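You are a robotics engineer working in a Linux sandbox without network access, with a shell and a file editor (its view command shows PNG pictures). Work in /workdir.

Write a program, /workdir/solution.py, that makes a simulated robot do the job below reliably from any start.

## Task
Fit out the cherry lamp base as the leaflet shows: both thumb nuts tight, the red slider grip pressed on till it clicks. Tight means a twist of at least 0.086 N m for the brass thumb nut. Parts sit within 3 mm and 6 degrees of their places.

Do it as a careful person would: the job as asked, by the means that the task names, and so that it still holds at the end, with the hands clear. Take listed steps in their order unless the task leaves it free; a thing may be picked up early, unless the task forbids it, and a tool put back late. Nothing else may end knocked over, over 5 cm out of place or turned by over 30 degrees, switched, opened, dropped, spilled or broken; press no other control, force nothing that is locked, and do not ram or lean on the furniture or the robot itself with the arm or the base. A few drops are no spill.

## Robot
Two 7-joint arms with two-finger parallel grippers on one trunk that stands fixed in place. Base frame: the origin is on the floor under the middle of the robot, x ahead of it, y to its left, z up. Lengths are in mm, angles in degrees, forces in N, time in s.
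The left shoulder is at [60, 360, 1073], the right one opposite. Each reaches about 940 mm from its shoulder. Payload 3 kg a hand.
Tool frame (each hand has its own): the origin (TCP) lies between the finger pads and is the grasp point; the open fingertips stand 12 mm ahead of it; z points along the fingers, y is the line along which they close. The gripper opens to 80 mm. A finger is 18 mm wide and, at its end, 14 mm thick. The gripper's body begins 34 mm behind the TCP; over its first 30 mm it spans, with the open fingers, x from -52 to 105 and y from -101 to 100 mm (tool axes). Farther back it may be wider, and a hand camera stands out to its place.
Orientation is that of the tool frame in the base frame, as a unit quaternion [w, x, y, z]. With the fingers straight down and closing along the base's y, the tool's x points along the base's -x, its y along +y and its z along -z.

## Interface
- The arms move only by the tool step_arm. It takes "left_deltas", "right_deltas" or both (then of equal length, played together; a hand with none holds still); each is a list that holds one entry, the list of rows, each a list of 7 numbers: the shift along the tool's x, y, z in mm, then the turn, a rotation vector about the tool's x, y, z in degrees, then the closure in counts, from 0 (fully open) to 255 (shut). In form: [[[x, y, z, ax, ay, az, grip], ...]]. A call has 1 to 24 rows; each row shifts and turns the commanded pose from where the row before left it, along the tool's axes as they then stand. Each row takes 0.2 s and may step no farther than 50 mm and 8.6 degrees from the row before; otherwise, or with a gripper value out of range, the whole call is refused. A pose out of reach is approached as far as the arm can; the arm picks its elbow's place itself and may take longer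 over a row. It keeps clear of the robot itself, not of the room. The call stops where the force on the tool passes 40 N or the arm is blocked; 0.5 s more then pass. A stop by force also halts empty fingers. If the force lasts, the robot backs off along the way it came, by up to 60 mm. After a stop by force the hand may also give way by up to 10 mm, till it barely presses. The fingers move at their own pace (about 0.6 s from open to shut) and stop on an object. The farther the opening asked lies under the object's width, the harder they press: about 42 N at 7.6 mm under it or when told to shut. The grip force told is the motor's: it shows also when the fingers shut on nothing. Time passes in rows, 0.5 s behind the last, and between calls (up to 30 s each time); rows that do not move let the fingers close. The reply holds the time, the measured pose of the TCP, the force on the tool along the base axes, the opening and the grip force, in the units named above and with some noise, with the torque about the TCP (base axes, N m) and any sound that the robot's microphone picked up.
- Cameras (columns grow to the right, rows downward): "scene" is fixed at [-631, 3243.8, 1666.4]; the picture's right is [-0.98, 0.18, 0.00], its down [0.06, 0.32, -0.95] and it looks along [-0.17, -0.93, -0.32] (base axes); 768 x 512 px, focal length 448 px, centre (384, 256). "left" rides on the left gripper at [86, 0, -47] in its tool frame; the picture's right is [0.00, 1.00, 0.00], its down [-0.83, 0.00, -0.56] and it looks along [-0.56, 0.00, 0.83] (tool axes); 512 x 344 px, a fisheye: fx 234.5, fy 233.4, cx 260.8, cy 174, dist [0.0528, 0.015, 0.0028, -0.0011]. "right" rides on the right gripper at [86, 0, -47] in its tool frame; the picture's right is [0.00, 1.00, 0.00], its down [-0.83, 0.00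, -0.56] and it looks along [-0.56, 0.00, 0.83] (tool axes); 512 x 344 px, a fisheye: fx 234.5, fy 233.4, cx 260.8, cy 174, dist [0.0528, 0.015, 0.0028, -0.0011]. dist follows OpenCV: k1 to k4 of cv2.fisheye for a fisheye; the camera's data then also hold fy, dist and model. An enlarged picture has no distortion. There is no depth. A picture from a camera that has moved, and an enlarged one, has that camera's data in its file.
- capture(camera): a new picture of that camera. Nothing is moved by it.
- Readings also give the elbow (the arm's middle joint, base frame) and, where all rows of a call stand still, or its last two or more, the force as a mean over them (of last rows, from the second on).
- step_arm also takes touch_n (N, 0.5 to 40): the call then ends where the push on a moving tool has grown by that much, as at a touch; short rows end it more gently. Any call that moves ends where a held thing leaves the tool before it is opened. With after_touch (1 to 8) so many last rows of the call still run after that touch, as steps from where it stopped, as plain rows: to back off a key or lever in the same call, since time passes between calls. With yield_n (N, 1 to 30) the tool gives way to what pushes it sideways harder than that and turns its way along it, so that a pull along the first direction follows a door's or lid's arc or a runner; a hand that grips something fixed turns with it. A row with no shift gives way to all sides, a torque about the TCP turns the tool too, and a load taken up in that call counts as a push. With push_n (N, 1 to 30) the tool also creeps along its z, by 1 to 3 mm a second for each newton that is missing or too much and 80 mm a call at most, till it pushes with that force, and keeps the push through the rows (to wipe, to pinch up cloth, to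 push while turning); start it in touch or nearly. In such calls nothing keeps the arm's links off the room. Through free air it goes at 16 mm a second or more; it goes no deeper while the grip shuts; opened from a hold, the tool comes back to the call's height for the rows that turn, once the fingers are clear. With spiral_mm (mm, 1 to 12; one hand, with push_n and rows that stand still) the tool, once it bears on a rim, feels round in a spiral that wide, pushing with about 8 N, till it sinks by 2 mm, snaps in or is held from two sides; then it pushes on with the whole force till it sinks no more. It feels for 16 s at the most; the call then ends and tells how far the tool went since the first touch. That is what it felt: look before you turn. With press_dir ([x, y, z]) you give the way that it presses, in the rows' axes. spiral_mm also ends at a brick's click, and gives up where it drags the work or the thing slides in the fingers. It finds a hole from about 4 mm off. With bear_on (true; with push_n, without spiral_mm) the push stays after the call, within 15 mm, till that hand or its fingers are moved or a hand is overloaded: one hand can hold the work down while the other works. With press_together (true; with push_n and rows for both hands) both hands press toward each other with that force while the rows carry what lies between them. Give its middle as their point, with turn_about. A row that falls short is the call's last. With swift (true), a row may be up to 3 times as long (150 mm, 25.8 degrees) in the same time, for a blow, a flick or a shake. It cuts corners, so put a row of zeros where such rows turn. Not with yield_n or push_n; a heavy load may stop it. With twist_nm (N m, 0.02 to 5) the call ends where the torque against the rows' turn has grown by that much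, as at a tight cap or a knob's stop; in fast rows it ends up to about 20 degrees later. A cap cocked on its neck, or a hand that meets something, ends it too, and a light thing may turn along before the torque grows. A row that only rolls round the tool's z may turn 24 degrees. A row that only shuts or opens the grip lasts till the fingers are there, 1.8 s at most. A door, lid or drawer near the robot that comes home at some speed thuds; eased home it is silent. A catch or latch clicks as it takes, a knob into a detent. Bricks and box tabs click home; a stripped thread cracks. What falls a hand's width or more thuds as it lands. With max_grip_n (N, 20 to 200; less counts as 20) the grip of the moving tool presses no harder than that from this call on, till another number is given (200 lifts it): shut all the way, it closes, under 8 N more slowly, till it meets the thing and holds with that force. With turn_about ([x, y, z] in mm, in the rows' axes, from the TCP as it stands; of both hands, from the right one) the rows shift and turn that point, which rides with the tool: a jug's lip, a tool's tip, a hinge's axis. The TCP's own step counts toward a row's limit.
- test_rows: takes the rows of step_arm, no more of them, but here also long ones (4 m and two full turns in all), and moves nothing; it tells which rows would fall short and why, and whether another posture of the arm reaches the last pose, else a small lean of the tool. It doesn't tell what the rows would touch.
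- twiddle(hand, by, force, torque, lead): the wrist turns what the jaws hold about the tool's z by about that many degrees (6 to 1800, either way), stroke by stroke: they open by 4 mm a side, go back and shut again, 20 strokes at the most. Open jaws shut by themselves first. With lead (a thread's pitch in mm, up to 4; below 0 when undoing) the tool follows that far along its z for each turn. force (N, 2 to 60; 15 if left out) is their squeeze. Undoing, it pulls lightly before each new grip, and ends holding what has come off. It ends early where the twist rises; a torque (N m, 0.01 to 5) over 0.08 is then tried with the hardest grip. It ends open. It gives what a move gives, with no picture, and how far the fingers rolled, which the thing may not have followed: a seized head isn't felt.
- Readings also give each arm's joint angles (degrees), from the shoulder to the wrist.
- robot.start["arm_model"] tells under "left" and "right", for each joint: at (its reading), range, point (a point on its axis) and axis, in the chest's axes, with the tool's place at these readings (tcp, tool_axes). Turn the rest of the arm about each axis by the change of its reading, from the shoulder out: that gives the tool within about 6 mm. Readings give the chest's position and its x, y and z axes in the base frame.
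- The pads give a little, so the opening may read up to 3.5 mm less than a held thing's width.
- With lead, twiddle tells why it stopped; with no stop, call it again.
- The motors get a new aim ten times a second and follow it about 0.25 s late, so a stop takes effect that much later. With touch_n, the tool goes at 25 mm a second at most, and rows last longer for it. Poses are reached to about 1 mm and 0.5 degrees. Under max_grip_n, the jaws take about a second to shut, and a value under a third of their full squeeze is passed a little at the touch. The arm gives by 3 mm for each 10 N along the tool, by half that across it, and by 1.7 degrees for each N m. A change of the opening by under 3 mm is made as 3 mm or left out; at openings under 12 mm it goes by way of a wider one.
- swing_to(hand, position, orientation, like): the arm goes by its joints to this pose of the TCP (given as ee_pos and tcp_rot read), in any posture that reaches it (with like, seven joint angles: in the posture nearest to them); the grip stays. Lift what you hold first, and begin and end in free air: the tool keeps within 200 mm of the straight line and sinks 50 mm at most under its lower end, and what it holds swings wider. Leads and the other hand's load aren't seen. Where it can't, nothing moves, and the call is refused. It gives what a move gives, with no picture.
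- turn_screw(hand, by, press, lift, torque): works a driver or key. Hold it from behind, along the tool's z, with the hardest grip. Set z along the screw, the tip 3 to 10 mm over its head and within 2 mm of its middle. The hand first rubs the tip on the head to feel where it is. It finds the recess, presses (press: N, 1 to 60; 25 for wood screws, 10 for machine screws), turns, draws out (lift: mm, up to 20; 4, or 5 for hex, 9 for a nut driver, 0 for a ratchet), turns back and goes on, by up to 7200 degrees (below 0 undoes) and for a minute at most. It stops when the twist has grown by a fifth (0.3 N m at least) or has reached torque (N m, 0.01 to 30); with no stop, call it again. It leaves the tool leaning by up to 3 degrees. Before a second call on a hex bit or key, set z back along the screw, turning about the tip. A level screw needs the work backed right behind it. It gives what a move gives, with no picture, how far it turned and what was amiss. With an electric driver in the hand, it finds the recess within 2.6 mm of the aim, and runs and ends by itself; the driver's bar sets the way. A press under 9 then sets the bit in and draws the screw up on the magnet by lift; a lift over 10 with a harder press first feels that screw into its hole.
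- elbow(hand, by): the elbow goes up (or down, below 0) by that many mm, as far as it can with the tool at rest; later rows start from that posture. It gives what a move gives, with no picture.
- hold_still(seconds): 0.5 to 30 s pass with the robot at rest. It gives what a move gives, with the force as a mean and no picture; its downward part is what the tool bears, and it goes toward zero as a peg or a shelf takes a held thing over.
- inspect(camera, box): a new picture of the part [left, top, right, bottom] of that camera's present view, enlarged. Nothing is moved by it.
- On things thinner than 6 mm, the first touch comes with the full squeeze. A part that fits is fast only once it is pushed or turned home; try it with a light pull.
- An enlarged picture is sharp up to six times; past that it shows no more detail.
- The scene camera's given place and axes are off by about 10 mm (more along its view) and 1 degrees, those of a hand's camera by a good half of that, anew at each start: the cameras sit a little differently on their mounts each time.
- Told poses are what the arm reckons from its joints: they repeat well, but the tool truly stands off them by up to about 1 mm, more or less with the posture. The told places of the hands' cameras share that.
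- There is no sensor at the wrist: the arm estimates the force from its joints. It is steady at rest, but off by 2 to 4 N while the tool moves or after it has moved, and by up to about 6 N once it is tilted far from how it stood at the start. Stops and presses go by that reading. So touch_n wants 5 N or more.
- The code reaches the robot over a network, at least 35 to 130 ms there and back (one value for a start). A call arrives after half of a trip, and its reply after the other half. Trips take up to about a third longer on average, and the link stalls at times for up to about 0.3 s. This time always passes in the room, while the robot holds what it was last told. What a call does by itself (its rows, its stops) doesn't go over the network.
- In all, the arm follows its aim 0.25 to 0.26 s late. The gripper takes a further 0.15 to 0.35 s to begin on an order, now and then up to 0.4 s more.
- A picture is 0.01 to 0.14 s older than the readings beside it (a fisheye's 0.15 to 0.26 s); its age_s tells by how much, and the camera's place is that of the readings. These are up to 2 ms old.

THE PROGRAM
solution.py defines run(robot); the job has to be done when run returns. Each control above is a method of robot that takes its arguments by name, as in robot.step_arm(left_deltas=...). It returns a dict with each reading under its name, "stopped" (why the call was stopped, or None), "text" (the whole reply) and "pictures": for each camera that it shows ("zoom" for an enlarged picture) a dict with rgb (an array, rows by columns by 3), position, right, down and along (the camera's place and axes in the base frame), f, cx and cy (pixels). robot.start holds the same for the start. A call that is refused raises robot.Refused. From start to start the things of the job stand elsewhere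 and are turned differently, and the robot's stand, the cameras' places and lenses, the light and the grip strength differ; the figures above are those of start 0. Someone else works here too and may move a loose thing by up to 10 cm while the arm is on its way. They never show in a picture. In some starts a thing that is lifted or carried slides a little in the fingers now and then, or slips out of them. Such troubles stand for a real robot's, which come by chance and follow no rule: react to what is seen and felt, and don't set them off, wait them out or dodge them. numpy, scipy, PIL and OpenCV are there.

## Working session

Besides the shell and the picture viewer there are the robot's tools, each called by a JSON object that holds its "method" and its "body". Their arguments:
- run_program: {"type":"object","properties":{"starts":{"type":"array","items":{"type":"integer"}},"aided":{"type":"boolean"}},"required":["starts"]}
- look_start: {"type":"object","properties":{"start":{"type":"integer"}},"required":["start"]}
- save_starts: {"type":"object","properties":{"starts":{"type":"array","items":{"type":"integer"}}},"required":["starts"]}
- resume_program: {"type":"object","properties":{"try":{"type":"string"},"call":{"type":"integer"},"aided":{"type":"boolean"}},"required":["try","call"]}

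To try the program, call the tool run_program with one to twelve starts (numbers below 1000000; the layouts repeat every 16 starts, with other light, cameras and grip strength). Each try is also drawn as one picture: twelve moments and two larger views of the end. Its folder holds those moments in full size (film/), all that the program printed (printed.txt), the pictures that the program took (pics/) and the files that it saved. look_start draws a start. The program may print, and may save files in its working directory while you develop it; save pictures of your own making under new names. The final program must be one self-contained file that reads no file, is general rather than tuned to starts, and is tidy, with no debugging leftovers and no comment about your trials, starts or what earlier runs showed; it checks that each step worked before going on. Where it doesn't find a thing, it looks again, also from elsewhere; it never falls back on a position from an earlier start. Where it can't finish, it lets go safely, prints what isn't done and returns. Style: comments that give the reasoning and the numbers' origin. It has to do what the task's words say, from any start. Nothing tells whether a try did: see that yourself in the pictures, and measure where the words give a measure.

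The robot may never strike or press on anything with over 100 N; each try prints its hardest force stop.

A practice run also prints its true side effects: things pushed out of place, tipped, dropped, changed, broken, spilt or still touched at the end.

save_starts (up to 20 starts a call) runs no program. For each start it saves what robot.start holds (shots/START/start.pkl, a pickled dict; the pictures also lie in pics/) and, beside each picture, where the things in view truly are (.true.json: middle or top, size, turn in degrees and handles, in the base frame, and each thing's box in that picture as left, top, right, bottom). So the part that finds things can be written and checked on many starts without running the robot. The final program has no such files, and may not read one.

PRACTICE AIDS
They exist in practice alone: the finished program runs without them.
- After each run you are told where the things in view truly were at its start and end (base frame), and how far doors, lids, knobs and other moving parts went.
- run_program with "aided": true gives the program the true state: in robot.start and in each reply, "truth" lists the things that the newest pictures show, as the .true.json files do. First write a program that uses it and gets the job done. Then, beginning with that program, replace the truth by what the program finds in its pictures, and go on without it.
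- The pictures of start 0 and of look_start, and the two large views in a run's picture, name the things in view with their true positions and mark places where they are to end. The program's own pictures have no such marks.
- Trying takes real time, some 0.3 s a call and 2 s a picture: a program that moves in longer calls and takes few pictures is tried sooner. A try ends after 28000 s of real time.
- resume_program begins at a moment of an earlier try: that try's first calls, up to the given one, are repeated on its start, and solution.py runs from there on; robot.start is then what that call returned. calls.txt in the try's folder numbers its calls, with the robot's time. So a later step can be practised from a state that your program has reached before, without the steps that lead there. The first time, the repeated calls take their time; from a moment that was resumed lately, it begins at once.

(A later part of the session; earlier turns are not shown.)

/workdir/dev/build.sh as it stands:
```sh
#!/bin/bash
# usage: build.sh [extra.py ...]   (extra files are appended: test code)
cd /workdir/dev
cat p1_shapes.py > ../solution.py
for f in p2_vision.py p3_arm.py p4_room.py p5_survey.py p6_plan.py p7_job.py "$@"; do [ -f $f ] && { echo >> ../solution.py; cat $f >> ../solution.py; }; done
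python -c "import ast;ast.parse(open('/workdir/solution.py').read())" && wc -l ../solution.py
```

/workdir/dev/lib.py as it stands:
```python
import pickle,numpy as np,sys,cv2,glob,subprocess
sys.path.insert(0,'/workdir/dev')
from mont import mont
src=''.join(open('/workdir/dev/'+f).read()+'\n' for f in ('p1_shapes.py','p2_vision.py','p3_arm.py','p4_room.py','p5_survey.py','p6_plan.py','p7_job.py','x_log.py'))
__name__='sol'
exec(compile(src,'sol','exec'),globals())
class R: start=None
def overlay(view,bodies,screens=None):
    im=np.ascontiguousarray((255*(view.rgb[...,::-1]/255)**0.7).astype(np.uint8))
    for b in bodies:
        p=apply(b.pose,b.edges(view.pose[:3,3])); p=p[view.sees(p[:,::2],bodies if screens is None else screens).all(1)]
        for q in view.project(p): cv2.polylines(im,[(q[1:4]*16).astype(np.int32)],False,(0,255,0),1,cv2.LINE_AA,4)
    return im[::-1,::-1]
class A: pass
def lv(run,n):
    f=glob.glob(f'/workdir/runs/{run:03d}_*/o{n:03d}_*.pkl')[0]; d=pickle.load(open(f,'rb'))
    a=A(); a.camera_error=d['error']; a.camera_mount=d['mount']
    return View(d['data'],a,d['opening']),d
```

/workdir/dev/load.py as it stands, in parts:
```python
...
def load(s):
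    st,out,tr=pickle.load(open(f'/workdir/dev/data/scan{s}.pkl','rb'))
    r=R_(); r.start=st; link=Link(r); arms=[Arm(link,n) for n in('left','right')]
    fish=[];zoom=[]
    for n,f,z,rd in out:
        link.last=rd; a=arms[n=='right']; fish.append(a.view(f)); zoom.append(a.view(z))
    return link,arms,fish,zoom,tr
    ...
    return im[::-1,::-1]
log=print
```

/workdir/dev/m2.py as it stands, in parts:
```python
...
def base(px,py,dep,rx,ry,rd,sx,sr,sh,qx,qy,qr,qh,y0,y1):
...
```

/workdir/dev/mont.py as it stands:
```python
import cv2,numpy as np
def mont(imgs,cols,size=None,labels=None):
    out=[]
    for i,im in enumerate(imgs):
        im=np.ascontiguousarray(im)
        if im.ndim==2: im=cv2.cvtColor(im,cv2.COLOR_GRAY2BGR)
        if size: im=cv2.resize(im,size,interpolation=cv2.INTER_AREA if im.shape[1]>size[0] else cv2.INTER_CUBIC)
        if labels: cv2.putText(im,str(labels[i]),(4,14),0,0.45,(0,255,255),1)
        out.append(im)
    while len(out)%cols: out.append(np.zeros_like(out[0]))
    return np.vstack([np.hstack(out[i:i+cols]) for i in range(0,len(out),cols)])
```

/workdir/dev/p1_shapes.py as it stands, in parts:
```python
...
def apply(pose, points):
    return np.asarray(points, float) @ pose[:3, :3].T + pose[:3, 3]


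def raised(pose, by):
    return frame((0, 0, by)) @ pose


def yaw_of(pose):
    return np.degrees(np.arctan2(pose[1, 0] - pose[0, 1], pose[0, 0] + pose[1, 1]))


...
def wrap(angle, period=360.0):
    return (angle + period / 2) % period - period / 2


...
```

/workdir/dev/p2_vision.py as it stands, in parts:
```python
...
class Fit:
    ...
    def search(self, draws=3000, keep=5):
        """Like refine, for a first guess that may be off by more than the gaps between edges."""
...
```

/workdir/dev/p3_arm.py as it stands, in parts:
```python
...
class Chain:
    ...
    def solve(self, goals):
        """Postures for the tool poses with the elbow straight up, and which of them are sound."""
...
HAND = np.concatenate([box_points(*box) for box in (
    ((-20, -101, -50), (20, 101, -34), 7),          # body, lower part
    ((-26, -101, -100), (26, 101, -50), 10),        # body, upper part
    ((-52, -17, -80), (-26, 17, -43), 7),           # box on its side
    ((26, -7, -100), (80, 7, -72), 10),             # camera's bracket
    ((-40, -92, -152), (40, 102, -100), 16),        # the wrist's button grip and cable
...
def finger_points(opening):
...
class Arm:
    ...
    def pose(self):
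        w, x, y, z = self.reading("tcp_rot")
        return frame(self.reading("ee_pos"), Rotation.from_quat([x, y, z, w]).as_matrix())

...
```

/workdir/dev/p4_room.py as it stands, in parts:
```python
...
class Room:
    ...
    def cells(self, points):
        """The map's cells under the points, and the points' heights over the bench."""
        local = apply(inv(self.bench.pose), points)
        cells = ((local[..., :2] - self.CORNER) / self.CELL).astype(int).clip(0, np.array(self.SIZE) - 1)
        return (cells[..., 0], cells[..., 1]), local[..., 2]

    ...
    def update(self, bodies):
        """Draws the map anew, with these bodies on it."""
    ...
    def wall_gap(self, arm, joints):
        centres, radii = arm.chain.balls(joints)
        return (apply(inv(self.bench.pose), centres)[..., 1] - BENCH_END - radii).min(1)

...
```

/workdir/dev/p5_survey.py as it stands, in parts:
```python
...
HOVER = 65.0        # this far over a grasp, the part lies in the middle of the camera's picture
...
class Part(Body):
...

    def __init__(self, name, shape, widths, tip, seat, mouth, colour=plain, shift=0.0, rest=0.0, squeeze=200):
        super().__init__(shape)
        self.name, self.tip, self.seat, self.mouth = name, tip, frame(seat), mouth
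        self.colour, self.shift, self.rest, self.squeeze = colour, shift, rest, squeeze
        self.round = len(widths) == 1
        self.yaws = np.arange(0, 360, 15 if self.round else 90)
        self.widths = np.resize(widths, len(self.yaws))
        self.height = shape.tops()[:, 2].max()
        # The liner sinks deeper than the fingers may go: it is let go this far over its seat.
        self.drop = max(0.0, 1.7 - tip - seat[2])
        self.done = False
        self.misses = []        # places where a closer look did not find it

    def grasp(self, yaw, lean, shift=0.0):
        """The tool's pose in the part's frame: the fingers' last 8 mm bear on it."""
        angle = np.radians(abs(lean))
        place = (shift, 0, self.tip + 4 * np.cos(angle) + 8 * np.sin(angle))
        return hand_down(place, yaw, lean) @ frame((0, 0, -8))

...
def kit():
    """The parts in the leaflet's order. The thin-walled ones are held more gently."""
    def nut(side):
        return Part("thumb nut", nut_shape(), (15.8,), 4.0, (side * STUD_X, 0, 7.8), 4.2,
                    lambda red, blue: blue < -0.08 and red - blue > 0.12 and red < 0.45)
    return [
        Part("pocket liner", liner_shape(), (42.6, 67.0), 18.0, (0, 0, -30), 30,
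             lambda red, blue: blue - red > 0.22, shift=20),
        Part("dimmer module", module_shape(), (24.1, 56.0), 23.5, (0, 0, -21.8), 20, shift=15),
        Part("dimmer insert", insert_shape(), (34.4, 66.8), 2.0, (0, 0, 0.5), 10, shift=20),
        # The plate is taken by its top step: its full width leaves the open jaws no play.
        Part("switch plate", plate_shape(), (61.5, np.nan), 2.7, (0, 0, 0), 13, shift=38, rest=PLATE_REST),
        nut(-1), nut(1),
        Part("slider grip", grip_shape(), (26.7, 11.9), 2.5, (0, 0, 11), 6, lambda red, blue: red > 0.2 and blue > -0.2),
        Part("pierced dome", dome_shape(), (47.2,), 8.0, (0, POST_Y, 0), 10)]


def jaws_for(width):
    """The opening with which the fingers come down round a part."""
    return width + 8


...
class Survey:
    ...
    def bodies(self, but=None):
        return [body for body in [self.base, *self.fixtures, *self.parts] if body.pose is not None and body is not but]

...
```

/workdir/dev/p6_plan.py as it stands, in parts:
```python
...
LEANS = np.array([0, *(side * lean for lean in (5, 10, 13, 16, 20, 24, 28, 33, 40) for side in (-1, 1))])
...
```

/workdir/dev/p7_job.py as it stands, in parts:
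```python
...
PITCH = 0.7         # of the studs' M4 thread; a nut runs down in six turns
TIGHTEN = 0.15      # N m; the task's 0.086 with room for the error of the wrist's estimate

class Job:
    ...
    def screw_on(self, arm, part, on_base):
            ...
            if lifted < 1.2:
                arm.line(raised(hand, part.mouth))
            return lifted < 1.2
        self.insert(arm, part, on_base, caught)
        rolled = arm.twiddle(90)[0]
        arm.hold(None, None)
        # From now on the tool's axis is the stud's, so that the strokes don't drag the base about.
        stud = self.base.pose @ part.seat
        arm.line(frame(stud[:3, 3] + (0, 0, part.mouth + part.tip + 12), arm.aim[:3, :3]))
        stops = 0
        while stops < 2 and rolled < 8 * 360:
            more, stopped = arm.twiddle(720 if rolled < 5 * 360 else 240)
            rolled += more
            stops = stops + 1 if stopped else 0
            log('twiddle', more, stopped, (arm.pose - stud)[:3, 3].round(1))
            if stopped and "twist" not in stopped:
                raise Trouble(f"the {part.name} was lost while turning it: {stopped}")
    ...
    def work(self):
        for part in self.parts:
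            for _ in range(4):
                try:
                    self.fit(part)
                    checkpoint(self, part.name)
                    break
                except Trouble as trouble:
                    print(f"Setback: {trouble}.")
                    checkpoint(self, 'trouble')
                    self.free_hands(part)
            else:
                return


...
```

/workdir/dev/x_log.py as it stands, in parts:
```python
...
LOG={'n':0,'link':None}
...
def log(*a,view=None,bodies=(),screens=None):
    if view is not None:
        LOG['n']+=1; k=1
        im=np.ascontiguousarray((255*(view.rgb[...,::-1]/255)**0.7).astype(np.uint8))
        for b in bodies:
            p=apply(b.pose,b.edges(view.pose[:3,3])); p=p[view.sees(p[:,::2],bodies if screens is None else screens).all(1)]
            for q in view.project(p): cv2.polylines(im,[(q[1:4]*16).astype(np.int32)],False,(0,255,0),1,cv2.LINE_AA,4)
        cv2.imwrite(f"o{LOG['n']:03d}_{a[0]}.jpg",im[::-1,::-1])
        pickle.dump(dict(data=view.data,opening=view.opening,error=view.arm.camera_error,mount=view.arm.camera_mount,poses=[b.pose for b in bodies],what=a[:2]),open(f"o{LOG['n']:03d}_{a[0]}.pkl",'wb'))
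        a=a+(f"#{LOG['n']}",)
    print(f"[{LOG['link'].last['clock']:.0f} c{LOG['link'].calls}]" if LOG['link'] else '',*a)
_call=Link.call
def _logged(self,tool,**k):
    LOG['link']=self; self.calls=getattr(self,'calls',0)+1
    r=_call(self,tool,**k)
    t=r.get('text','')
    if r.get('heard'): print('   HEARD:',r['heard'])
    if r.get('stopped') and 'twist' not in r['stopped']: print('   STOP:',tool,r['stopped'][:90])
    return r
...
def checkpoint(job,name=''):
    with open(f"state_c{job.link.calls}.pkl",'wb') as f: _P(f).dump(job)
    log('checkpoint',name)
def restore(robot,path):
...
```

```bash
cd /workdir/dev && python - <<'E'
s=open('p5_survey.py').read()
s=s.replace('(15.8,), 4.0, (side','(15.8,), 1.2, (side').replace("squeeze=200):","squeeze=30):")
s=s.replace("red - blue > 0.12 and red < 0.45)","red - blue > 0.12 and red < 0.45, squeeze=44)")
s=s.replace("red > 0.2 and blue > -0.2),","red > 0.2 and blue > -0.2, squeeze=44),")
open('p5_survey.py','w').write(s)
s=open('p7_job.py').read()
s=s.replace("part.mouth + part.tip + 12)","part.mouth + 4 + 12)").replace("TIGHTEN = 0.15 ","TIGHTEN = 0.12 ")
open('p7_job.py','w').write(s)
s=open('x_log.py').read()
s=s.replace("""    print(f"[{LOG['link'].last['clock']:.0f} c{LOG['link'].calls}]" if LOG['link'] else '',*a)""","""    with open('log.txt','a') as f: print(f"[{LOG['link'].last['clock']:.0f} c{LOG['link'].calls}]" if LOG['link'] else '',*a,file=f)""")
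s=s.replace("print('   HEARD:',r['heard'])","log('   HEARD:',r['heard'])").replace("print('   STOP:',tool","log('   STOP:',tool")
open('x_log.py','w').write(s)
s=open('p7_job.py').read()
s=s.replace("checkpoint(self, 'trouble')","checkpoint(self, f'TROUBLE {trouble}')")
open('p7_job.py','w').write(s)
E
sed -i "s/^log=print/log=print/" load.py; echo "log=lambda *a,**k:print(*a)" >> lib.py; ./build.sh x_log.py
```

```text
1775 ../solution.py
```

{"method": "run_program", "body": {"starts": [18,21,22,23,24,26,27,28]}}

```text
start 18: the program ran to its end; ended at 453 s after 402 calls; force stops 0; side effects: none; picture: runs/032_start18/film.png
truly, at the start (base frame, mm): cherry lamp base middle [811.0, -231.0, 785.0], turned -83.0 degrees; pocket liner middle [844.0, 46.0, 753.0], turned 101.0 degrees; dimmer module middle [623.0, 6.0, 760.0], turned 74.0 degrees; dimmer insert middle [589.0, -130.0, 745.0], turned -35.0 degrees; stepped switch plate middle [792.0, -462.0, 756.0], turned 0.0 degrees; pierced dome middle [568.0, -324.0, 758.0], turned 24.0 degrees; brass thumb nut middle [639.0, -194.0, 745.0], turned 15.0 degrees; brass thumb nut middle [656.0, -454.0, 745.0], turned -132.0 degrees; slider grip middle [625.0, -496.0, 746.0], turned 99.0 degrees; dusting brush middle [662.0, 110.0, 775.0], turned -90.0 degrees; small buffing block middle [587.0, 150.0, 758.0], turned -84.0 degrees; filler wax stick middle [652.0, 170.0, 771.0], turned -90.0 degrees; sealed polish flask middle [712.0, 165.0, 776.0], turned -90.0 degrees; sealed wax pot middle [787.0, 160.0, 757.0], turned -90.0 degrees
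truly, at the end (base frame, mm): cherry lamp base middle [811.0, -231.0, 785.0], turned -83.0 degrees; pocket liner middle [785.0, -234.0, 769.0], turned 97.0 degrees; dimmer module middle [623.0, 6.0, 760.0], turned 74.0 degrees; dimmer insert middle [589.0, -130.0, 745.0], turned -35.0 degrees; stepped switch plate middle [792.0, -462.0, 756.0], turned 0.0 degrees; pierced dome middle [568.0, -324.0, 758.0], turned 24.0 degrees; brass thumb nut middle [639.0, -194.0, 745.0], turned 15.0 degrees; brass thumb nut middle [656.0, -454.0, 745.0], turned -132.0 degrees; slider grip middle [625.0, -496.0, 746.0], turned 99.0 degrees
Setback: the pocket liner does not sit in its place.
Setback: the pocket liner is not to be seen.
Setback: the pocket liner is not to be seen.
Setback: the pocket liner is not to be seen.
Not done: pocket liner, dimmer module, dimmer insert, switch plate, thumb nut, thumb nut, slider grip, pierced dome.

start 21: the program ran to its end; ended at 90 s after 72 calls; force stops 0; side effects: dm liner is still touched; picture: runs/032_start21/film.png
truly, at the start (base frame, mm): cherry lamp base middle [841.0, -190.0, 785.0], turned -92.0 degrees; pocket liner middle [794.0, 37.0, 753.0], turned 43.0 degrees; dimmer module middle [672.0, -20.0, 760.0], turned -29.0 degrees; dimmer insert middle [683.0, -118.0, 745.0], turned -134.0 degrees; stepped switch plate middle [842.0, -412.0, 756.0], turned 0.0 degrees; pierced dome middle [695.0, -432.0, 758.0], turned 160.0 degrees; brass thumb nut middle [635.0, -190.0, 745.0], turned 18.0 degrees; brass thumb nut middle [658.0, -312.0, 745.0], turned -138.0 degrees; slider grip middle [722.0, -206.0, 746.0], turned -102.0 degrees; dusting brush middle [712.0, 160.0, 775.0], turned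 -90.0 degrees; small buffing block middle [637.0, 200.0, 758.0], turned -84.0 degrees; filler wax stick middle [702.0, 220.0, 771.0], turned -90.0 degrees; sealed polish flask middle [762.0, 215.0, 776.0], turned -90.0 degrees; sealed wax pot middle [837.0, 210.0, 757.0], turned -90.0 degrees; care caddy middle [761.0, 375.0, 755.0], turned -90.0 degrees
truly, at the end (base frame, mm): cherry lamp base middle [841.0, -190.0, 785.0], turned -92.0 degrees; pocket liner middle [777.0, 53.0, 818.0], turned 90.0 degrees; dimmer module middle [672.0, -20.0, 760.0], turned -29.0 degrees; dimmer insert middle [683.0, -118.0, 745.0], turned -134.0 degrees; stepped switch plate middle [842.0, -412.0, 756.0], turned 0.0 degrees; pierced dome middle [695.0, -432.0, 758.0], turned 160.0 degrees; brass thumb nut middle [635.0, -190.0, 745.0], turned 18.0 degrees; brass thumb nut middle [658.0, -312.0, 745.0], turned -138.0 degrees; slider grip middle [722.0, -206.0, 746.0], turned -102.0 degrees; dusting brush middle [712.0, 160.0, 775.0], turned -90.0 degrees; sealed polish flask middle [762.0, 215.0, 776.0], turned -90.0 degrees; sealed wax pot middle [837.0, 210.0, 757.0], turned -90.0 degrees; filler wax stick middle [702.0, 220.0, 771.0], turned -90.0 degrees; small buffing block middle [637.0, 200.0, 758.0], turned -84.0 degrees; care caddy middle [761.0, 375.0, 755.0], turned -90.0 degrees; leaflet middle [1054.0, -206.0, 873.0], turned -91.0 degrees
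Setback: the pocket liner does not sit in the fingers as it should.
Given up: the pocket liner does not sit in the fingers as it should.
Not done: pocket liner, dimmer module, dimmer insert, switch plate, thumb nut, thumb nut, slider grip, pierced dome.

start 22: the program ran to its end; ended at 386 s after 356 calls; force stops 0; side effects: none; picture: runs/032_start22/film.png
truly, at the start (base frame, mm): cherry lamp base middle [735.0, -233.0, 785.0], turned -95.0 degrees; pocket liner middle [858.0, -22.0, 753.0], turned -151.0 degrees; dimmer module middle [782.0, 59.0, 760.0], turned -172.0 degrees; dimmer insert middle [622.0, -33.0, 745.0], turned 10.0 degrees; stepped switch plate middle [792.0, -462.0, 756.0], turned 0.0 degrees; pierced dome middle [596.0, -170.0, 758.0], turned -156.0 degrees; brass thumb nut middle [587.0, -387.0, 745.0], turned -111.0 degrees; brass thumb nut middle [612.0, -428.0, 745.0], turned -47.0 degrees; slider grip middle [703.0, -25.0, 746.0], turned 55.0 degrees; small buffing block middle [587.0, 150.0, 758.0], turned -84.0 degrees; dusting brush middle [662.0, 110.0, 775.0], turned -90.0 degrees; filler wax stick middle [652.0, 170.0, 771.0], turned -90.0 degrees; sealed polish flask middle [712.0, 165.0, 776.0], turned -90.0 degrees; sealed wax pot middle [787.0, 160.0, 757.0], turned -90.0 degrees
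truly, at the end (base frame, mm): cherry lamp base middle [735.0, -233.0, 785.0], turned -95.0 degrees; pocket liner middle [710.0, -231.0, 769.0], turned -95.0 degrees; dimmer module middle [782.0, 59.0, 760.0], turned -172.0 degrees; dimmer insert middle [622.0, -33.0, 745.0], turned 10.0 degrees; stepped switch plate middle [792.0, -462.0, 756.0], turned 0.0 degrees; pierced dome middle [596.0, -170.0, 758.0], turned -156.0 degrees; brass thumb nut middle [587.0, -387.0, 745.0], turned -111.0 degrees; brass thumb nut middle [612.0, -428.0, 745.0], turned -47.0 degrees; slider grip middle [703.0, -25.0, 746.0], turned 55.0 degrees
Setback: the pocket liner does not sit in its place.
Setback: the pocket liner is not to be seen.
Setback: the pocket liner is not to be seen.
Setback: the pocket liner is not to be seen.
Not done: pocket liner, dimmer module, dimmer insert, switch plate, thumb nut, thumb nut, slider grip, pierced dome.

start 23: the program ran to its end; ended at 307 s after 224 calls; force stops 0; side effects: none; picture: runs/032_start23/film.png
truly, at the start (base frame, mm): cherry lamp base middle [746.0, -162.0, 785.0], turned -92.0 degrees; pocket liner middle [584.0, -29.0, 753.0], turned -168.0 degrees; dimmer module middle [810.0, 84.0, 760.0], turned -97.0 degrees; dimmer insert middle [659.0, -461.0, 745.0], turned 41.0 degrees; stepped switch plate middle [792.0, -409.0, 756.0], turned 6.0 degrees; pierced dome middle [589.0, -234.0, 758.0], turned -33.0 degrees; brass thumb nut middle [751.0, 6.0, 745.0], turned 87.0 degrees; brass thumb nut middle [675.0, -399.0, 745.0], turned -67.0 degrees; slider grip middle [566.0, -91.0, 746.0], turned -141.0 degrees; dusting brush middle [662.0, 160.0, 775.0], turned -90.0 degrees; small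 buffing block middle [587.0, 200.0, 758.0], turned -84.0 degrees; filler wax stick middle [652.0, 220.0, 771.0], turned -90.0 degrees; sealed polish flask middle [712.0, 215.0, 776.0], turned -90.0 degrees; sealed wax pot middle [787.0, 210.0, 757.0], turned -90.0 degrees; care caddy middle [711.0, 375.0, 755.0], turned -90.0 degrees
truly, at the end (base frame, mm): cherry lamp base middle [746.0, -162.0, 785.0], turned -92.0 degrees; pocket liner middle [720.0, -162.0, 769.0], turned -92.0 degrees; dimmer module middle [720.0, -162.0, 783.0], turned -92.0 degrees; dimmer insert middle [720.0, -161.0, 791.0], turned 88.0 degrees; stepped switch plate middle [721.0, -162.0, 790.0], turned 88.0 degrees; pierced dome middle [589.0, -234.0, 758.0], turned -33.0 degrees; brass thumb nut middle [751.0, 6.0, 745.0], turned 87.0 degrees; brass thumb nut middle [675.0, -399.0, 745.0], turned -67.0 degrees; slider grip middle [566.0, -91.0, 746.0], turned -141.0 degrees
Setback: no hand has the room and the reach to take the thumb nut to its place.
Setback: no hand has the room and the reach to take the thumb nut to its place.
Setback: no hand has the room and the reach to take the thumb nut to its place.
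Setback: no hand has the room and the reach to take the thumb nut to its place.
Not done: thumb nut, thumb nut, slider grip, pierced dome.

start 24: the program ran to its end; ended at 919 s after 417 calls; force stops 0; side effects: none; picture: runs/032_start24/film.png
truly, at the start (base frame, mm): cherry lamp base middle [803.0, -196.0, 785.0], turned -91.0 degrees; pocket liner middle [824.0, 60.0, 753.0], turned -65.0 degrees; dimmer module middle [716.0, 73.0, 760.0], turned -17.0 degrees; dimmer insert middle [603.0, 54.0, 745.0], turned -3.0 degrees; stepped switch plate middle [792.0, -412.0, 756.0], turned 0.0 degrees; pierced dome middle [589.0, -227.0, 758.0], turned -58.0 degrees; brass thumb nut middle [597.0, -287.0, 745.0], turned 169.0 degrees; brass thumb nut middle [636.0, -66.0, 745.0], turned -149.0 degrees; slider grip middle [675.0, -132.0, 746.0], turned 52.0 degrees; dusting brush middle [662.0, 160.0, 775.0], turned -90.0 degrees; filler wax stick middle [652.0, 220.0, 771.0], turned -90.0 degrees; sealed polish flask middle [712.0, 215.0, 776.0], turned -90.0 degrees; small buffing block middle [587.0, 200.0, 758.0], turned -84.0 degrees; sealed wax pot middle [787.0, 210.0, 757.0], turned -90.0 degrees; care caddy middle [711.0, 375.0, 755.0], turned -90.0 degrees
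truly, at the end (base frame, mm): cherry lamp base middle [802.0, -196.0, 785.0], turned -91.0 degrees; pocket liner middle [776.0, -197.0, 769.0], turned -91.0 degrees; dimmer module middle [777.0, -196.0, 783.0], turned 89.0 degrees; dimmer insert middle [776.0, -197.0, 791.0], turned 89.0 degrees; stepped switch plate middle [776.0, -196.0, 790.0], turned 89.0 degrees; pierced dome middle [853.0, -197.0, 804.0], turned -59.0 degrees; brass thumb nut middle [777.0, -150.0, 799.0], turned -6.0 degrees; brass thumb nut middle [775.0, -242.0, 799.0], turned -10.0 degrees; slider grip middle [777.0, -196.0, 804.0], turned 89.0 degrees
The lamp base is fitted out.

start 26: the program ran to its end; ended at 963 s after 472 calls; force stops 0; side effects: none; picture: runs/032_start26/film.png
truly, at the start (base frame, mm): cherry lamp base middle [803.0, -171.0, 785.0], turned -94.0 degrees; pocket liner middle [870.0, 133.0, 753.0], turned -44.0 degrees; dimmer module middle [747.0, 68.0, 760.0], turned 59.0 degrees; dimmer insert middle [635.0, -120.0, 745.0], turned -101.0 degrees; stepped switch plate middle [842.0, -412.0, 756.0], turned 0.0 degrees; pierced dome middle [579.0, -228.0, 758.0], turned 96.0 degrees; brass thumb nut middle [636.0, -48.0, 745.0], turned 174.0 degrees; brass thumb nut middle [739.0, -369.0, 745.0], turned 144.0 degrees; slider grip middle [635.0, -303.0, 746.0], turned 128.0 degrees; small buffing block middle [637.0, 200.0, 758.0], turned -84.0 degrees; dusting brush middle [712.0, 160.0, 775.0], turned -90.0 degrees; filler wax stick middle [702.0, 220.0, 771.0], turned -90.0 degrees; sealed polish flask middle [762.0, 215.0, 776.0], turned -90.0 degrees; sealed wax pot middle [837.0, 210.0, 757.0], turned -90.0 degrees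; care caddy middle [761.0, 375.0, 755.0], turned -90.0 degrees
truly, at the end (base frame, mm): cherry lamp base middle [803.0, -171.0, 785.0], turned -94.0 degrees; pocket liner middle [776.0, -170.0, 769.0], turned 86.0 degrees; dimmer module middle [776.0, -170.0, 783.0], turned 86.0 degrees; dimmer insert middle [776.0, -169.0, 791.0], turned -94.0 degrees; stepped switch plate middle [776.0, -170.0, 790.0], turned 86.0 degrees; pierced dome middle [853.0, -175.0, 804.0], turned 93.0 degrees; brass thumb nut middle [774.0, -215.0, 799.0], turned -53.0 degrees; brass thumb nut middle [780.0, -124.0, 799.0], turned -134.0 degrees; slider grip middle [776.0, -170.0, 804.0], turned 86.0 degrees
Setback: the fingers landed 7 mm too high at the pocket liner.
The lamp base is fitted out.

start 27: the program ran to its end; ended at 384 s after 333 calls; force stops 0; side effects: none; picture: runs/032_start27/film.png
truly, at the start (base frame, mm): cherry lamp base middle [772.0, -190.0, 785.0], turned -90.0 degrees; pocket liner middle [761.0, 130.0, 753.0], turned 176.0 degrees; dimmer module middle [771.0, 15.0, 760.0], turned -143.0 degrees; dimmer insert middle [880.0, 117.0, 745.0], turned -66.0 degrees; stepped switch plate middle [792.0, -412.0, 756.0], turned 0.0 degrees; pierced dome middle [613.0, -344.0, 758.0], turned -161.0 degrees; brass thumb nut middle [602.0, -178.0, 745.0], turned 70.0 degrees; brass thumb nut middle [885.0, -322.0, 745.0], turned 45.0 degrees; slider grip middle [636.0, -254.0, 746.0], turned -78.0 degrees; dusting brush middle [662.0, 160.0, 775.0], turned -90.0 degrees; small buffing block middle [587.0, 200.0, 758.0], turned -84.0 degrees; filler wax stick middle [652.0, 220.0, 771.0], turned -90.0 degrees; sealed polish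 flask middle [712.0, 215.0, 776.0], turned -90.0 degrees; sealed wax pot middle [787.0, 210.0, 757.0], turned -90.0 degrees; care caddy middle [711.0, 375.0, 755.0], turned -90.0 degrees
truly, at the end (base frame, mm): cherry lamp base middle [772.0, -190.0, 785.0], turned -90.0 degrees; pocket liner middle [710.0, -127.0, 800.0], turned 71.0 degrees; dimmer module middle [771.0, 15.0, 760.0], turned -143.0 degrees; dimmer insert middle [880.0, 117.0, 745.0], turned -66.0 degrees; stepped switch plate middle [792.0, -412.0, 756.0], turned 0.0 degrees; pierced dome middle [613.0, -344.0, 758.0], turned -161.0 degrees; brass thumb nut middle [602.0, -178.0, 745.0], turned 70.0 degrees; brass thumb nut middle [885.0, -322.0, 745.0], turned 45.0 degrees; slider grip middle [636.0, -254.0, 746.0], turned -78.0 degrees
Setback: the right arm was stopped on its way: stopped (right hand): the held thing left the tool; the commanded pose is now the measured one.
Setback: the pocket liner is not to be seen.
Setback: the pocket liner is not to be seen.
Setback: the pocket liner is not to be seen.
Not done: pocket liner, dimmer module, dimmer insert, switch plate, thumb nut, thumb nut, slider grip, pierced dome.

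start 28: the program ran to its end; ended at 227 s after 179 calls; force stops 0; side effects: dm insert is still touched; picture: runs/032_start28/film.png
truly, at the start (base frame, mm): cherry lamp base middle [750.0, -204.0, 785.0], turned -84.0 degrees; pocket liner middle [714.0, 90.0, 753.0], turned 65.0 degrees; dimmer module middle [591.0, 68.0, 760.0], turned 79.0 degrees; dimmer insert middle [879.0, 102.0, 745.0], turned 126.0 degrees; stepped switch plate middle [791.0, -416.0, 756.0], turned -4.0 degrees; pierced dome middle [585.0, -276.0, 758.0], turned 42.0 degrees; brass thumb nut middle [589.0, -19.0, 745.0], turned 99.0 degrees; brass thumb nut middle [754.0, -485.0, 745.0], turned -73.0 degrees; slider grip middle [850.0, -33.0, 746.0], turned 84.0 degrees; small buffing block middle [587.0, 200.0, 758.0], turned -84.0 degrees; dusting brush middle [662.0, 160.0, 775.0], turned -90.0 degrees; filler wax stick middle [652.0, 220.0, 771.0], turned -90.0 degrees; sealed polish flask middle [712.0, 215.0, 776.0], turned -90.0 degrees; sealed wax pot middle [787.0, 210.0, 757.0], turned -90.0 degrees; care caddy middle [711.0, 375.0, 755.0], turned -90.0 degrees
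truly, at the end (base frame, mm): cherry lamp base middle [750.0, -204.0, 785.0], turned -84.0 degrees; pocket liner middle [724.0, -207.0, 769.0], turned -84.0 degrees; dimmer module middle [724.0, -206.0, 783.0], turned -84.0 degrees; dimmer insert middle [878.0, 103.0, 811.0], turned 126.0 degrees; stepped switch plate middle [791.0, -416.0, 756.0], turned -4.0 degrees; pierced dome middle [585.0, -276.0, 758.0], turned 42.0 degrees; brass thumb nut middle [589.0, -19.0, 745.0], turned 99.0 degrees; brass thumb nut middle [754.0, -485.0, 745.0], turned -73.0 degrees; slider grip middle [850.0, -33.0, 746.0], turned 84.0 degrees; sealed wax pot middle [787.0, 210.0, 757.0], turned -90.0 degrees; sealed polish flask middle [712.0, 215.0, 776.0], turned -90.0 degrees; dusting brush middle [662.0, 160.0, 775.0], turned -90.0 degrees; filler wax stick middle [652.0, 220.0, 771.0], turned -90.0 degrees; care caddy middle [711.0, 375.0, 755.0], turned -90.0 degrees; small buffing block middle [587.0, 200.0, 758.0], turned -84.0 degrees; leaflet middle [1010.0, -181.0, 873.0], turned -96.0 degrees
Given up: it found no way there; nothing moved.
Not done: dimmer insert, switch plate, thumb nut, thumb nut, slider grip, pierced dome.
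```

```bash
cd /workdir/runs; for s in 18 21 22 28; do echo == $s; grep -v found 032_start$s/log.txt | cut -c1-150 | tail -14; done; echo == 26; grep -v found 032_start26/log.txt | cut -c1-150 | head -14; echo == 27;  grep -v found 032_start27/log.txt | cut -c1-150 | head -16
```

```text
== 18
[163 c127] sight pocket liner 0.54 [-0.21 -1.22 -0.22  0.   -0.   -0.07] #5
[169 c132] down [ 0.1 -0.6 -0.1] [-1.2, 0.8, 1.6]
[171 c133] closed 41.8 42.6 26.3
[172 c135] load pocket liner 0.52 [0.25 0.   0.05 0.07 0.15 0.  ] 41.8 #6
[177 c139] load pocket liner 0.52 [-0.28 -0.05 -5.58 -0.02 -0.7   0.09] 41.5 #7
[177 c140] base 0.68 [ 0.12  0.33  0.    0.    0.   -0.04] #8
[191 c156] down [ 0.2 -0.7  0.4] [0.9, -0.4, 1.5]
[195 c160] check pocket liner 0.37 [0.39 0.46 0.24 0.06 0.08 0.09] #9
[195 c161] base 0.53 [ 0.09  0.05  0.01  0.   -0.    0.03] #10
[195 c162] check pocket liner 0.36 [ 0.34  0.47  0.22  0.08  0.16 -0.02] #11
[195 c162] checkpoint TROUBLE the pocket liner does not sit in its place
[275 c241] checkpoint TROUBLE the pocket liner is not to be seen
[361 c321] checkpoint TROUBLE the pocket liner is not to be seen
[447 c401] checkpoint TROUBLE the pocket liner is not to be seen
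== 21
[55 c52] plan pocket liner right merit 8.2 grasp [-3.  0. 32.] lean 20 yaw 43 clear [12.  5.] to seat 88
[70 c56] sight pocket liner 0.6 [-0.29  0.18 -0.28 -0.    0.    0.07] #1
[76 c61] down [-0.1 -0.   0.6] [-0.3, -1.8, 3.4]
[78 c62] closed 41.7 42.6 24.9
[80 c64] load pocket liner 0.51 [ 0.04 -0.    0.07  0.    0.18 -0.19] 41.7 #2
[85 c68] load pocket liner 0.33 [ 0.07 -0.01  0.22 -0.01  0.33 -0.09] 41.7 #3
[85 c68] checkpoint TROUBLE the pocket liner does not sit in the fingers as it should
[90 c72] load pocket liner 0.32 [ 0.03  0.03  0.11  0.    0.31 -0.14] 41.7 #4
== 22
[99 c81] sight pocket liner 0.58 [-0.82 -0.34 -0.08  0.   -0.    0.35] #4
[105 c86] down [-0.1 -0.3  0.5] [1.5, 0.0, -0.8]
[106 c87] closed 41.9 42.6 27.3
[107 c89] load pocket liner 0.5 [ 0.12 -0.04 -0.15  0.05  0.03 -0.04] 41.9 #5
[112 c93] load pocket liner 0.47 [ 0.34 -0.   -0.16  0.02 -0.16 -0.08] 41.9 #6
[112 c94] base 0.63 [-0.24  0.31  0.   -0.   -0.   -0.06] #7
[125 c110] down [-0.3  0.   0.2] [-0.6, 0.9, -2.2]
[130 c114] check pocket liner 0.36 [-0.12  0.25 -0.64 -0.76  0.29  0.4 ] #8
[130 c115] base 0.6 [ 0.16 -0.09 -0.   -0.   -0.    0.08] #9
[130 c116] check pocket liner 0.36 [-0.22  0.33 -0.48 -0.66  0.34  0.41] #10
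[130 c116] checkpoint TROUBLE the pocket liner does not sit in its place
[211 c195] checkpoint TROUBLE the pocket liner is not to be seen
[296 c275] checkpoint TROUBLE the pocket liner is not to be seen
[380 c355] checkpoint TROUBLE the pocket liner is not to be seen
== 28
[170 c129] sight dimmer module 0.72 [ 0.88 -0.08  0.02  0.   -0.    0.11] #10
[176 c134] down [ 0.1 -0.1  0.5] [-0.2, 0.0, 1.4]
[177 c135] closed 24.5 24.1 26.4
[178 c137] load dimmer module 0.6 [ 0.03 -0.14  0.14 -0.04 -0.02  0.02] 24.5 #11
[186 c141] load dimmer module 0.71 [-0.09  0.03  0.17  0.06 -0.01 -0.06] 24.5 #12
[186 c142] base 0.69 [ 0.06 -0.25 -0.    0.    0.   -0.08] #13
[200 c160] down [-0.2 -0.3  0.3] [-1.3, 0.4, 1.0]
[204 c164] check dimmer module 0.65 [-0.47 -0.05 -0.21  0.08  0.02 -0.06] #14
[204 c164] checkpoint dimmer module
[204 c164] plan dimmer insert left merit 4.6 grasp [ 5.  0. 16.] lean 40 yaw 126 clear [12. 12.] to [742.  52.] -135
[216 c169] sight dimmer insert 0.77 [ 0.44  0.37 -0.14  0.    0.    0.03] #15
[222 c174] down [-0.4 -0.2  0.6] [1.6, 1.2, -1.8]
[224 c175] closed 33.8 34.4 26.3
[225 c177] load dimmer insert 0.73 [ 0.23 -0.15 -0.34  0.02  0.17  0.09] 33.8 #16
== 26
[54 c52] plan pocket liner left merit 3.6 grasp [ 0.  5. 32.] lean 40 yaw 46 clear [5. 8.] to [612.  53.] -45
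[77 c57] sight pocket liner 0.56 [-0.24  1.19 -0.31  0.01 -0.   -0.3 ] #1
[81 c59] down [ 0.8 -0.5  7.1] [0.4, 0.9, 6.3]
[81 c59] checkpoint TROUBLE the fingers landed 7 mm too high at the pocket liner
[120 c101] plan pocket liner left merit 1.8 grasp [25. -0. 32.] lean 40 yaw -43 clear [8. 8.] to [ 657. -217.] 0
[152 c105] sight pocket liner 0.56 [-0.83  1.87 -0.12 -0.    0.01 -0.13] #2
[158 c110] down [0.1 0.6 0.8] [-0.2, 0.0, 1.1]
[160 c111] closed 41.8 42.6 32.2
[161 c113] load pocket liner 0.45 [-0.2   0.01  0.5   0.07  0.34 -0.01] 41.8 #3
[170 c118] load pocket liner 0.61 [-0.03 -0.04 -0.04 -0.06  0.76  0.03] 41.8 #4
[177 c125] down [-0.2 -0.3  1.2] [1.1, 0.2, 1.8]
[181 c127] plan pocket liner right merit 10.9 grasp [ 0.  0. 30.] lean 0 yaw 0 clear [12.  3.] to seat 86
[190 c132] sight pocket liner 0.51 [-1.44 -0.88  0.14 -0.    0.   -0.89] #5
[196 c137] down [ 0.4 -0.4 -0. ] [1.6, -0.1, -0.1]
== 27
[53 c52] plan pocket liner left merit 9.0 grasp [ 0.  0. 30.] lean 0 yaw 176 clear [12. 12.] to [561.   8.] 0
[75 c57] sight pocket liner 0.51 [-0.13 -0.66 -0.27 -0.   -0.    0.06] #1
[81 c62] down [ 0.2 -0.   0.7] [-3.3, -1.1, -0.7]
[83 c63] closed 41.8 42.6 27.1
[84 c65] load pocket liner 0.46 [ 0.2  -0.05  0.25 -0.03 -0.01 -0.24] 41.8 #2
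[93 c69] load pocket liner 0.46 [ 0.09  0.03 -0.14  0.   -0.17  0.04] 41.8 #3
[100 c76] down [-0.6  0.1  0.4] [-1.7, -2.1, -1.3]
[103 c78] plan pocket liner right merit 10.9 grasp [ 0.  0. 30.] lean 0 yaw 0 clear [12.  3.] to seat 90
[112 c83] sight pocket liner 0.58 [-1.14  0.14 -0.18 -0.    0.   -0.19] #4
[118 c88] down [-0.2  0.   0.2] [0.1, -0.9, 1.1]
[119 c89] closed 41.8 42.6 26.9
[120 c91] load pocket liner 0.52 [ 0.15  0.08  0.03 -0.01 -0.12  0.01] 41.8 #5
[125 c93]    STOP: swing_to stopped (right hand): the held thing left the tool; the commanded pose is now the measured
[125 c93] checkpoint TROUBLE the right arm was stopped on its way: stopped (right hand): the held thing left the tool; the commanded pose is now the m
[204 c172] checkpoint TROUBLE the pocket liner is not to be seen
[292 c252] checkpoint TROUBLE the pocket liner is not to be seen
```

```bash
cd /workdir/dev && cat > mo.py <<'E'
import sys,glob,cv2
from mont import mont
fs=[]
for a in sys.argv[1:]:
    r,s,ns=a.split(':')
    fs+=[glob.glob(f'/workdir/runs/{int(r):03d}_start{s}/o{int(n):03d}_*.jpg')[0] for n in ns.split(',')]
cols=4 if len(fs)>6 else 3
cv2.imwrite('/workdir/dev/v.png',mont([cv2.imread(f) for f in fs],cols,(380,380) if cols==4 else (480,480),[f.split('/')[-2][4:]+' '+f.split('/')[-1][:-4] for f in fs]))
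E
grep -h "load" ../runs/03[12]_*/log.txt ../runs/031_*/printed.txt | awk '{print}' | sed 's/\[ /[/' | python -c "
import sys,re
for l in sys.stdin:
    m=re.search(r'load (\D+) (\S+) \[(.*)\] (\S+)',l); v=[float(x) for x in m.group(3).split()]
    if abs(v[2])>1 or abs(v[4])>1.5 or float(m.group(2))<0.45: print(l.strip())"
```

```text
[177 c139] load pocket liner 0.52 [-0.28 -0.05 -5.58 -0.02 -0.7   0.09] 41.5 #7
[85 c68] load pocket liner 0.33 [0.07 -0.01  0.22 -0.01  0.33 -0.09] 41.7 #3
[90 c72] load pocket liner 0.32 [0.03  0.03  0.11  0.    0.31 -0.14] 41.7 #4
[180 c132] load dimmer module 0.68 [-0.16 -0.15 -4.25 -0.03 -0.27 -0.15] 24.1 #11
[219 c171] load dimmer insert 0.75 [-0.13  0.02 -2.42 -0.02 -2.65  0.04] 33.8 #16
[88 c69] load pocket liner 0.69 [-0.03  0.08 -2.71 -0.17  4.1   0.01] 65.7 #3
[210 c176] load dimmer module 0.67 [0.1   0.04 -2.53  0.04 -0.01  0.03] 24.0 #12
[574 c321] load thumb nut 0.59 [-0.   -0.01 -1.85 -0.    0.41 -0.  ] 14.7 #32
[857 c361] load slider grip 0.54 [-0.02 -0.03 -1.22 -0.02  1.8  -0.01] 11.6 #37
[900 c415] load slider grip 0.65 [0.01 -0.13  0.34  0.02  1.85  0.12] 11.6 #43
[106 c69] load pocket liner 0.59 [-0.01 -0.05 -4.45 -0.18 -1.04  0.18] 65.5 #3
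[138 c94] load pocket liner 0.51 [-0.07  0.03 -4.93 -0.09 -0.72  0.03] 41.6 #6
[128 c95] load pocket liner 0.53 [0.14 -0.02 -3.34 -0.18 -0.48  0.21] 41.5 #6
[1007 c387] load slider grip 0.42 [0.11  0.    0.09  0.01  0.09 -0.01] 26.5 #39
[1013 c391] load slider grip 0.43 [-0.   -0.    0.07 -0.    0.    0.  ] 26.5 #40
[212 c177] load switch plate 0.6 [-0.11 -0.03 -2.49 -0.12  0.03  0.05] 61.6 #18
[270 c232] load thumb nut 0.81 [0.05  0.04 -1.2   0.01  0.06  0.  ] 14.3 #25
[825 c311] load slider grip 0.46 [0.02  0.    0.43  0.   -2.   -0.  ] 26.2 #35
[101 c69] load pocket liner 0.58 [0.2  -0.01 -2.38  0.1   0.42 -0.05] 41.9 #3
[383 c331] load thumb nut 0.57 [0.01 -0.04 -2.09 -0.03 -0.38 -0.  ] 14.3 #28
[417 c357] load thumb nut 0.84 [0.06  0.03 -1.72 -0.01 -0.29  0.  ] 14.6 #31
```

```bash
cd /workdir/dev && python mo.py 32:18:5,6,7,9 32:21:1,2,3 32:22:8 32:26:1,2,3,4
```

```text
(no output)
```

View /workdir/dev/v.png

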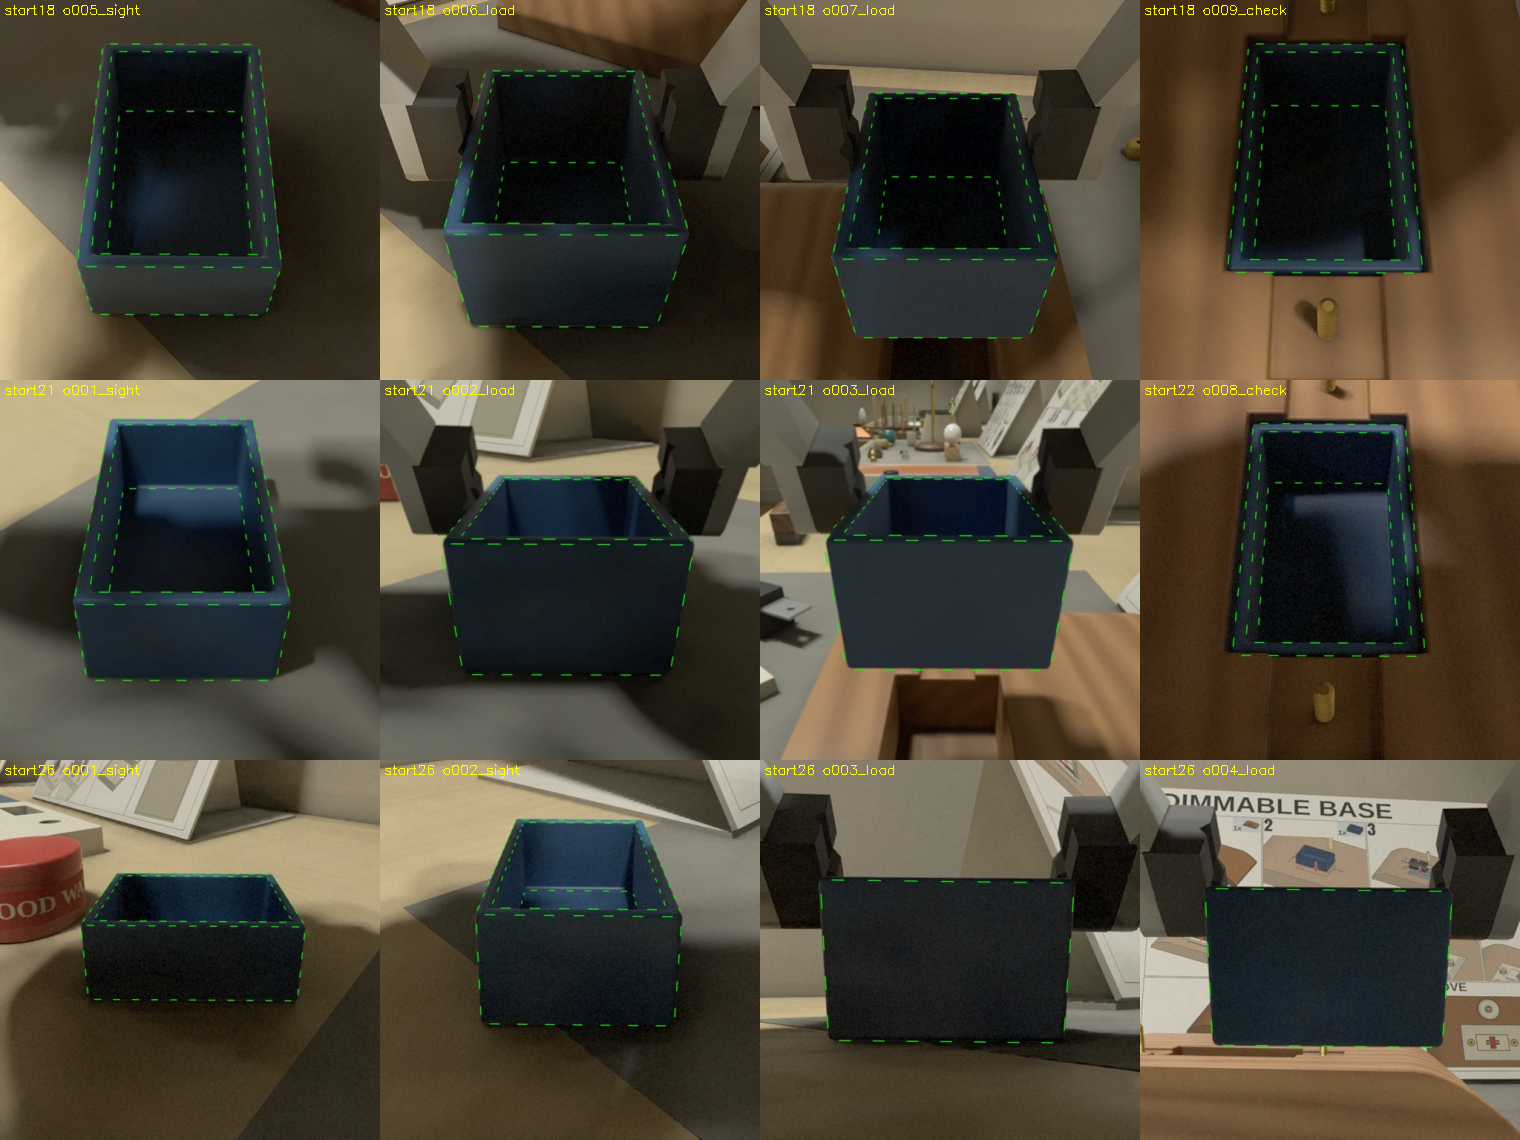

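```bash
cd /workdir/dev
cat > t2.py <<'E'
exec(open('lib.py').read())
import glob
def why(pl,p,pose,shift=0,n=4):
    R=pl.room; out=[]
    for arm in pl.survey.arms:
        for yaw,w in zip(p.yaws,p.widths):
            if np.isnan(w): continue
            H=np.array([pose@p.grasp(yaw,l,shift) for l in LEANS]); j,ok=arm.chain.solve(H); j2,ok2=arm.chain.solve(raised(H,HOVER)); wg=R.wall_gap(arm,j)
            pts=np.r_[finger_points(jaws_for(w)),HAND]
            for h,l,o,o2,g in zip(H,LEANS,ok,ok2,wg):
                if not o: continue
                c,z=R.cells(apply(h,pts)); pen=R.grown[0][c]-z; i=pen.argmax()
                out.append((max(pen[i],6-g),arm.name,round(wrap(yaw+yaw_of(pose))),l,bool(o2),round(g),pts[i].round(),apply(h,pts[i]).round(),int((pen>0).sum())))
    out.sort(key=lambda o:o[0])
    for o in out[:n]: print('      ',round(o[0],1),*o[1:])
if __name__=='sol' and len(sys.argv)>1:
    job=restore(R,sys.argv[1]); p=[p for p in job.parts if not p.done][0]
    print(p.name,p.pose[:3,3]); job.room.update(job.survey.bodies(p))
    why(job.planner,p,p.pose); why(job.planner,p,job.base.pose@p.seat)
E
ls ../runs/032_start23/*.pkl | grep state; python t2.py ../runs/032_start23/state_c223.pkl; grep found ../runs/032_start23/log.txt | head -8
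python - <<'E'
import pickle,numpy as np
st=pickle.load(open('/workdir/dev/data/scan13.pkl','rb'))[0]
m=st['arm_model']['left']; print(np.array(m['range']).T, np.round(m['at'],1)); print(np.round(m['point'],0)); print(m['tcp'])
E
```

```text
../runs/032_start23/state_c155.pkl
../runs/032_start23/state_c188.pkl
../runs/032_start23/state_c223.pkl
../runs/032_start23/state_c89.pkl
thumb nut [ 676.01 -398.6   740.4 ]
       -1.2 right 45 0 True 38 [ 9. 26. 12.] [ 651. -387.  742.] 0
       -1.2 right 30 0 True 38 [  9. -26.  12.] [ 681. -426.  742.] 0
       -1.2 right 60 0 True 38 [ 9. 26. 12.] [ 649. -393.  742.] 0
       -1.2 right 15 0 True 38 [  9. -26.  12.] [ 674. -426.  742.] 0
       -1.4 right -92 -5 True 155 [-9. 15. 12.] [ 738. -124.  796.] 0
       -1.4 right 88 5 True 155 [  9. -15.  12.] [ 738. -124.  796.] 0
       -1.3 left -92 10 True 412 [ 9. 15. 12.] [ 738. -107.  796.] 0
       -1.3 right 88 -10 True 171 [ -9. -15.  12.] [ 738. -107.  796.] 0
[57 c52] found switch plate 0.93@[ 792.8 -409.1  752.5] 0.67@[ 799.2 -413.6  740.4]
[57 c52] found dimmer module 0.98@[811.   84.3 740.7]
[57 c52] found pocket liner 1.18@[584.  -28.6 741. ] 0.62@[571.5 -31.3 740.7]
[57 c52] found dimmer insert 1.48@[ 659.7 -460.8  740.4] 0.68@[ 667.7 -470.2  740.4]
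[57 c52] found pierced dome 1.09@[ 589.5 -233.9  740.4]
[57 c52] found slider grip 1.16@[566.2 -90.8 740.4] 0.93@[ 920.3 -217.1  740.3]
[57 c52] found thumb nut 0.99@[ 676.  -398.6  740.4] 0.86@[752.4   6.8 740.6]
[57 c52] found thumb nut 0.86@[752.4   6.8 740.6]
[[-164.  -99. -164.    6. -164.  -33. -209.]
 [ 164.   99.  164.  174.  164.  179.  119.]] [ -4.1 -17.1  -0.8 136.7  -0.3  60.4  -4.8]
[[ 60. 360.   0.]
 [ 60. 360.   0.]
 [-33. 353. 302.]
 [ 46. 360. 326.]
 [419. 392. 208.]
 [419. 392. 208.]
 [507. 399. 101.]]
[507.0, 398.9, 1.1]
```

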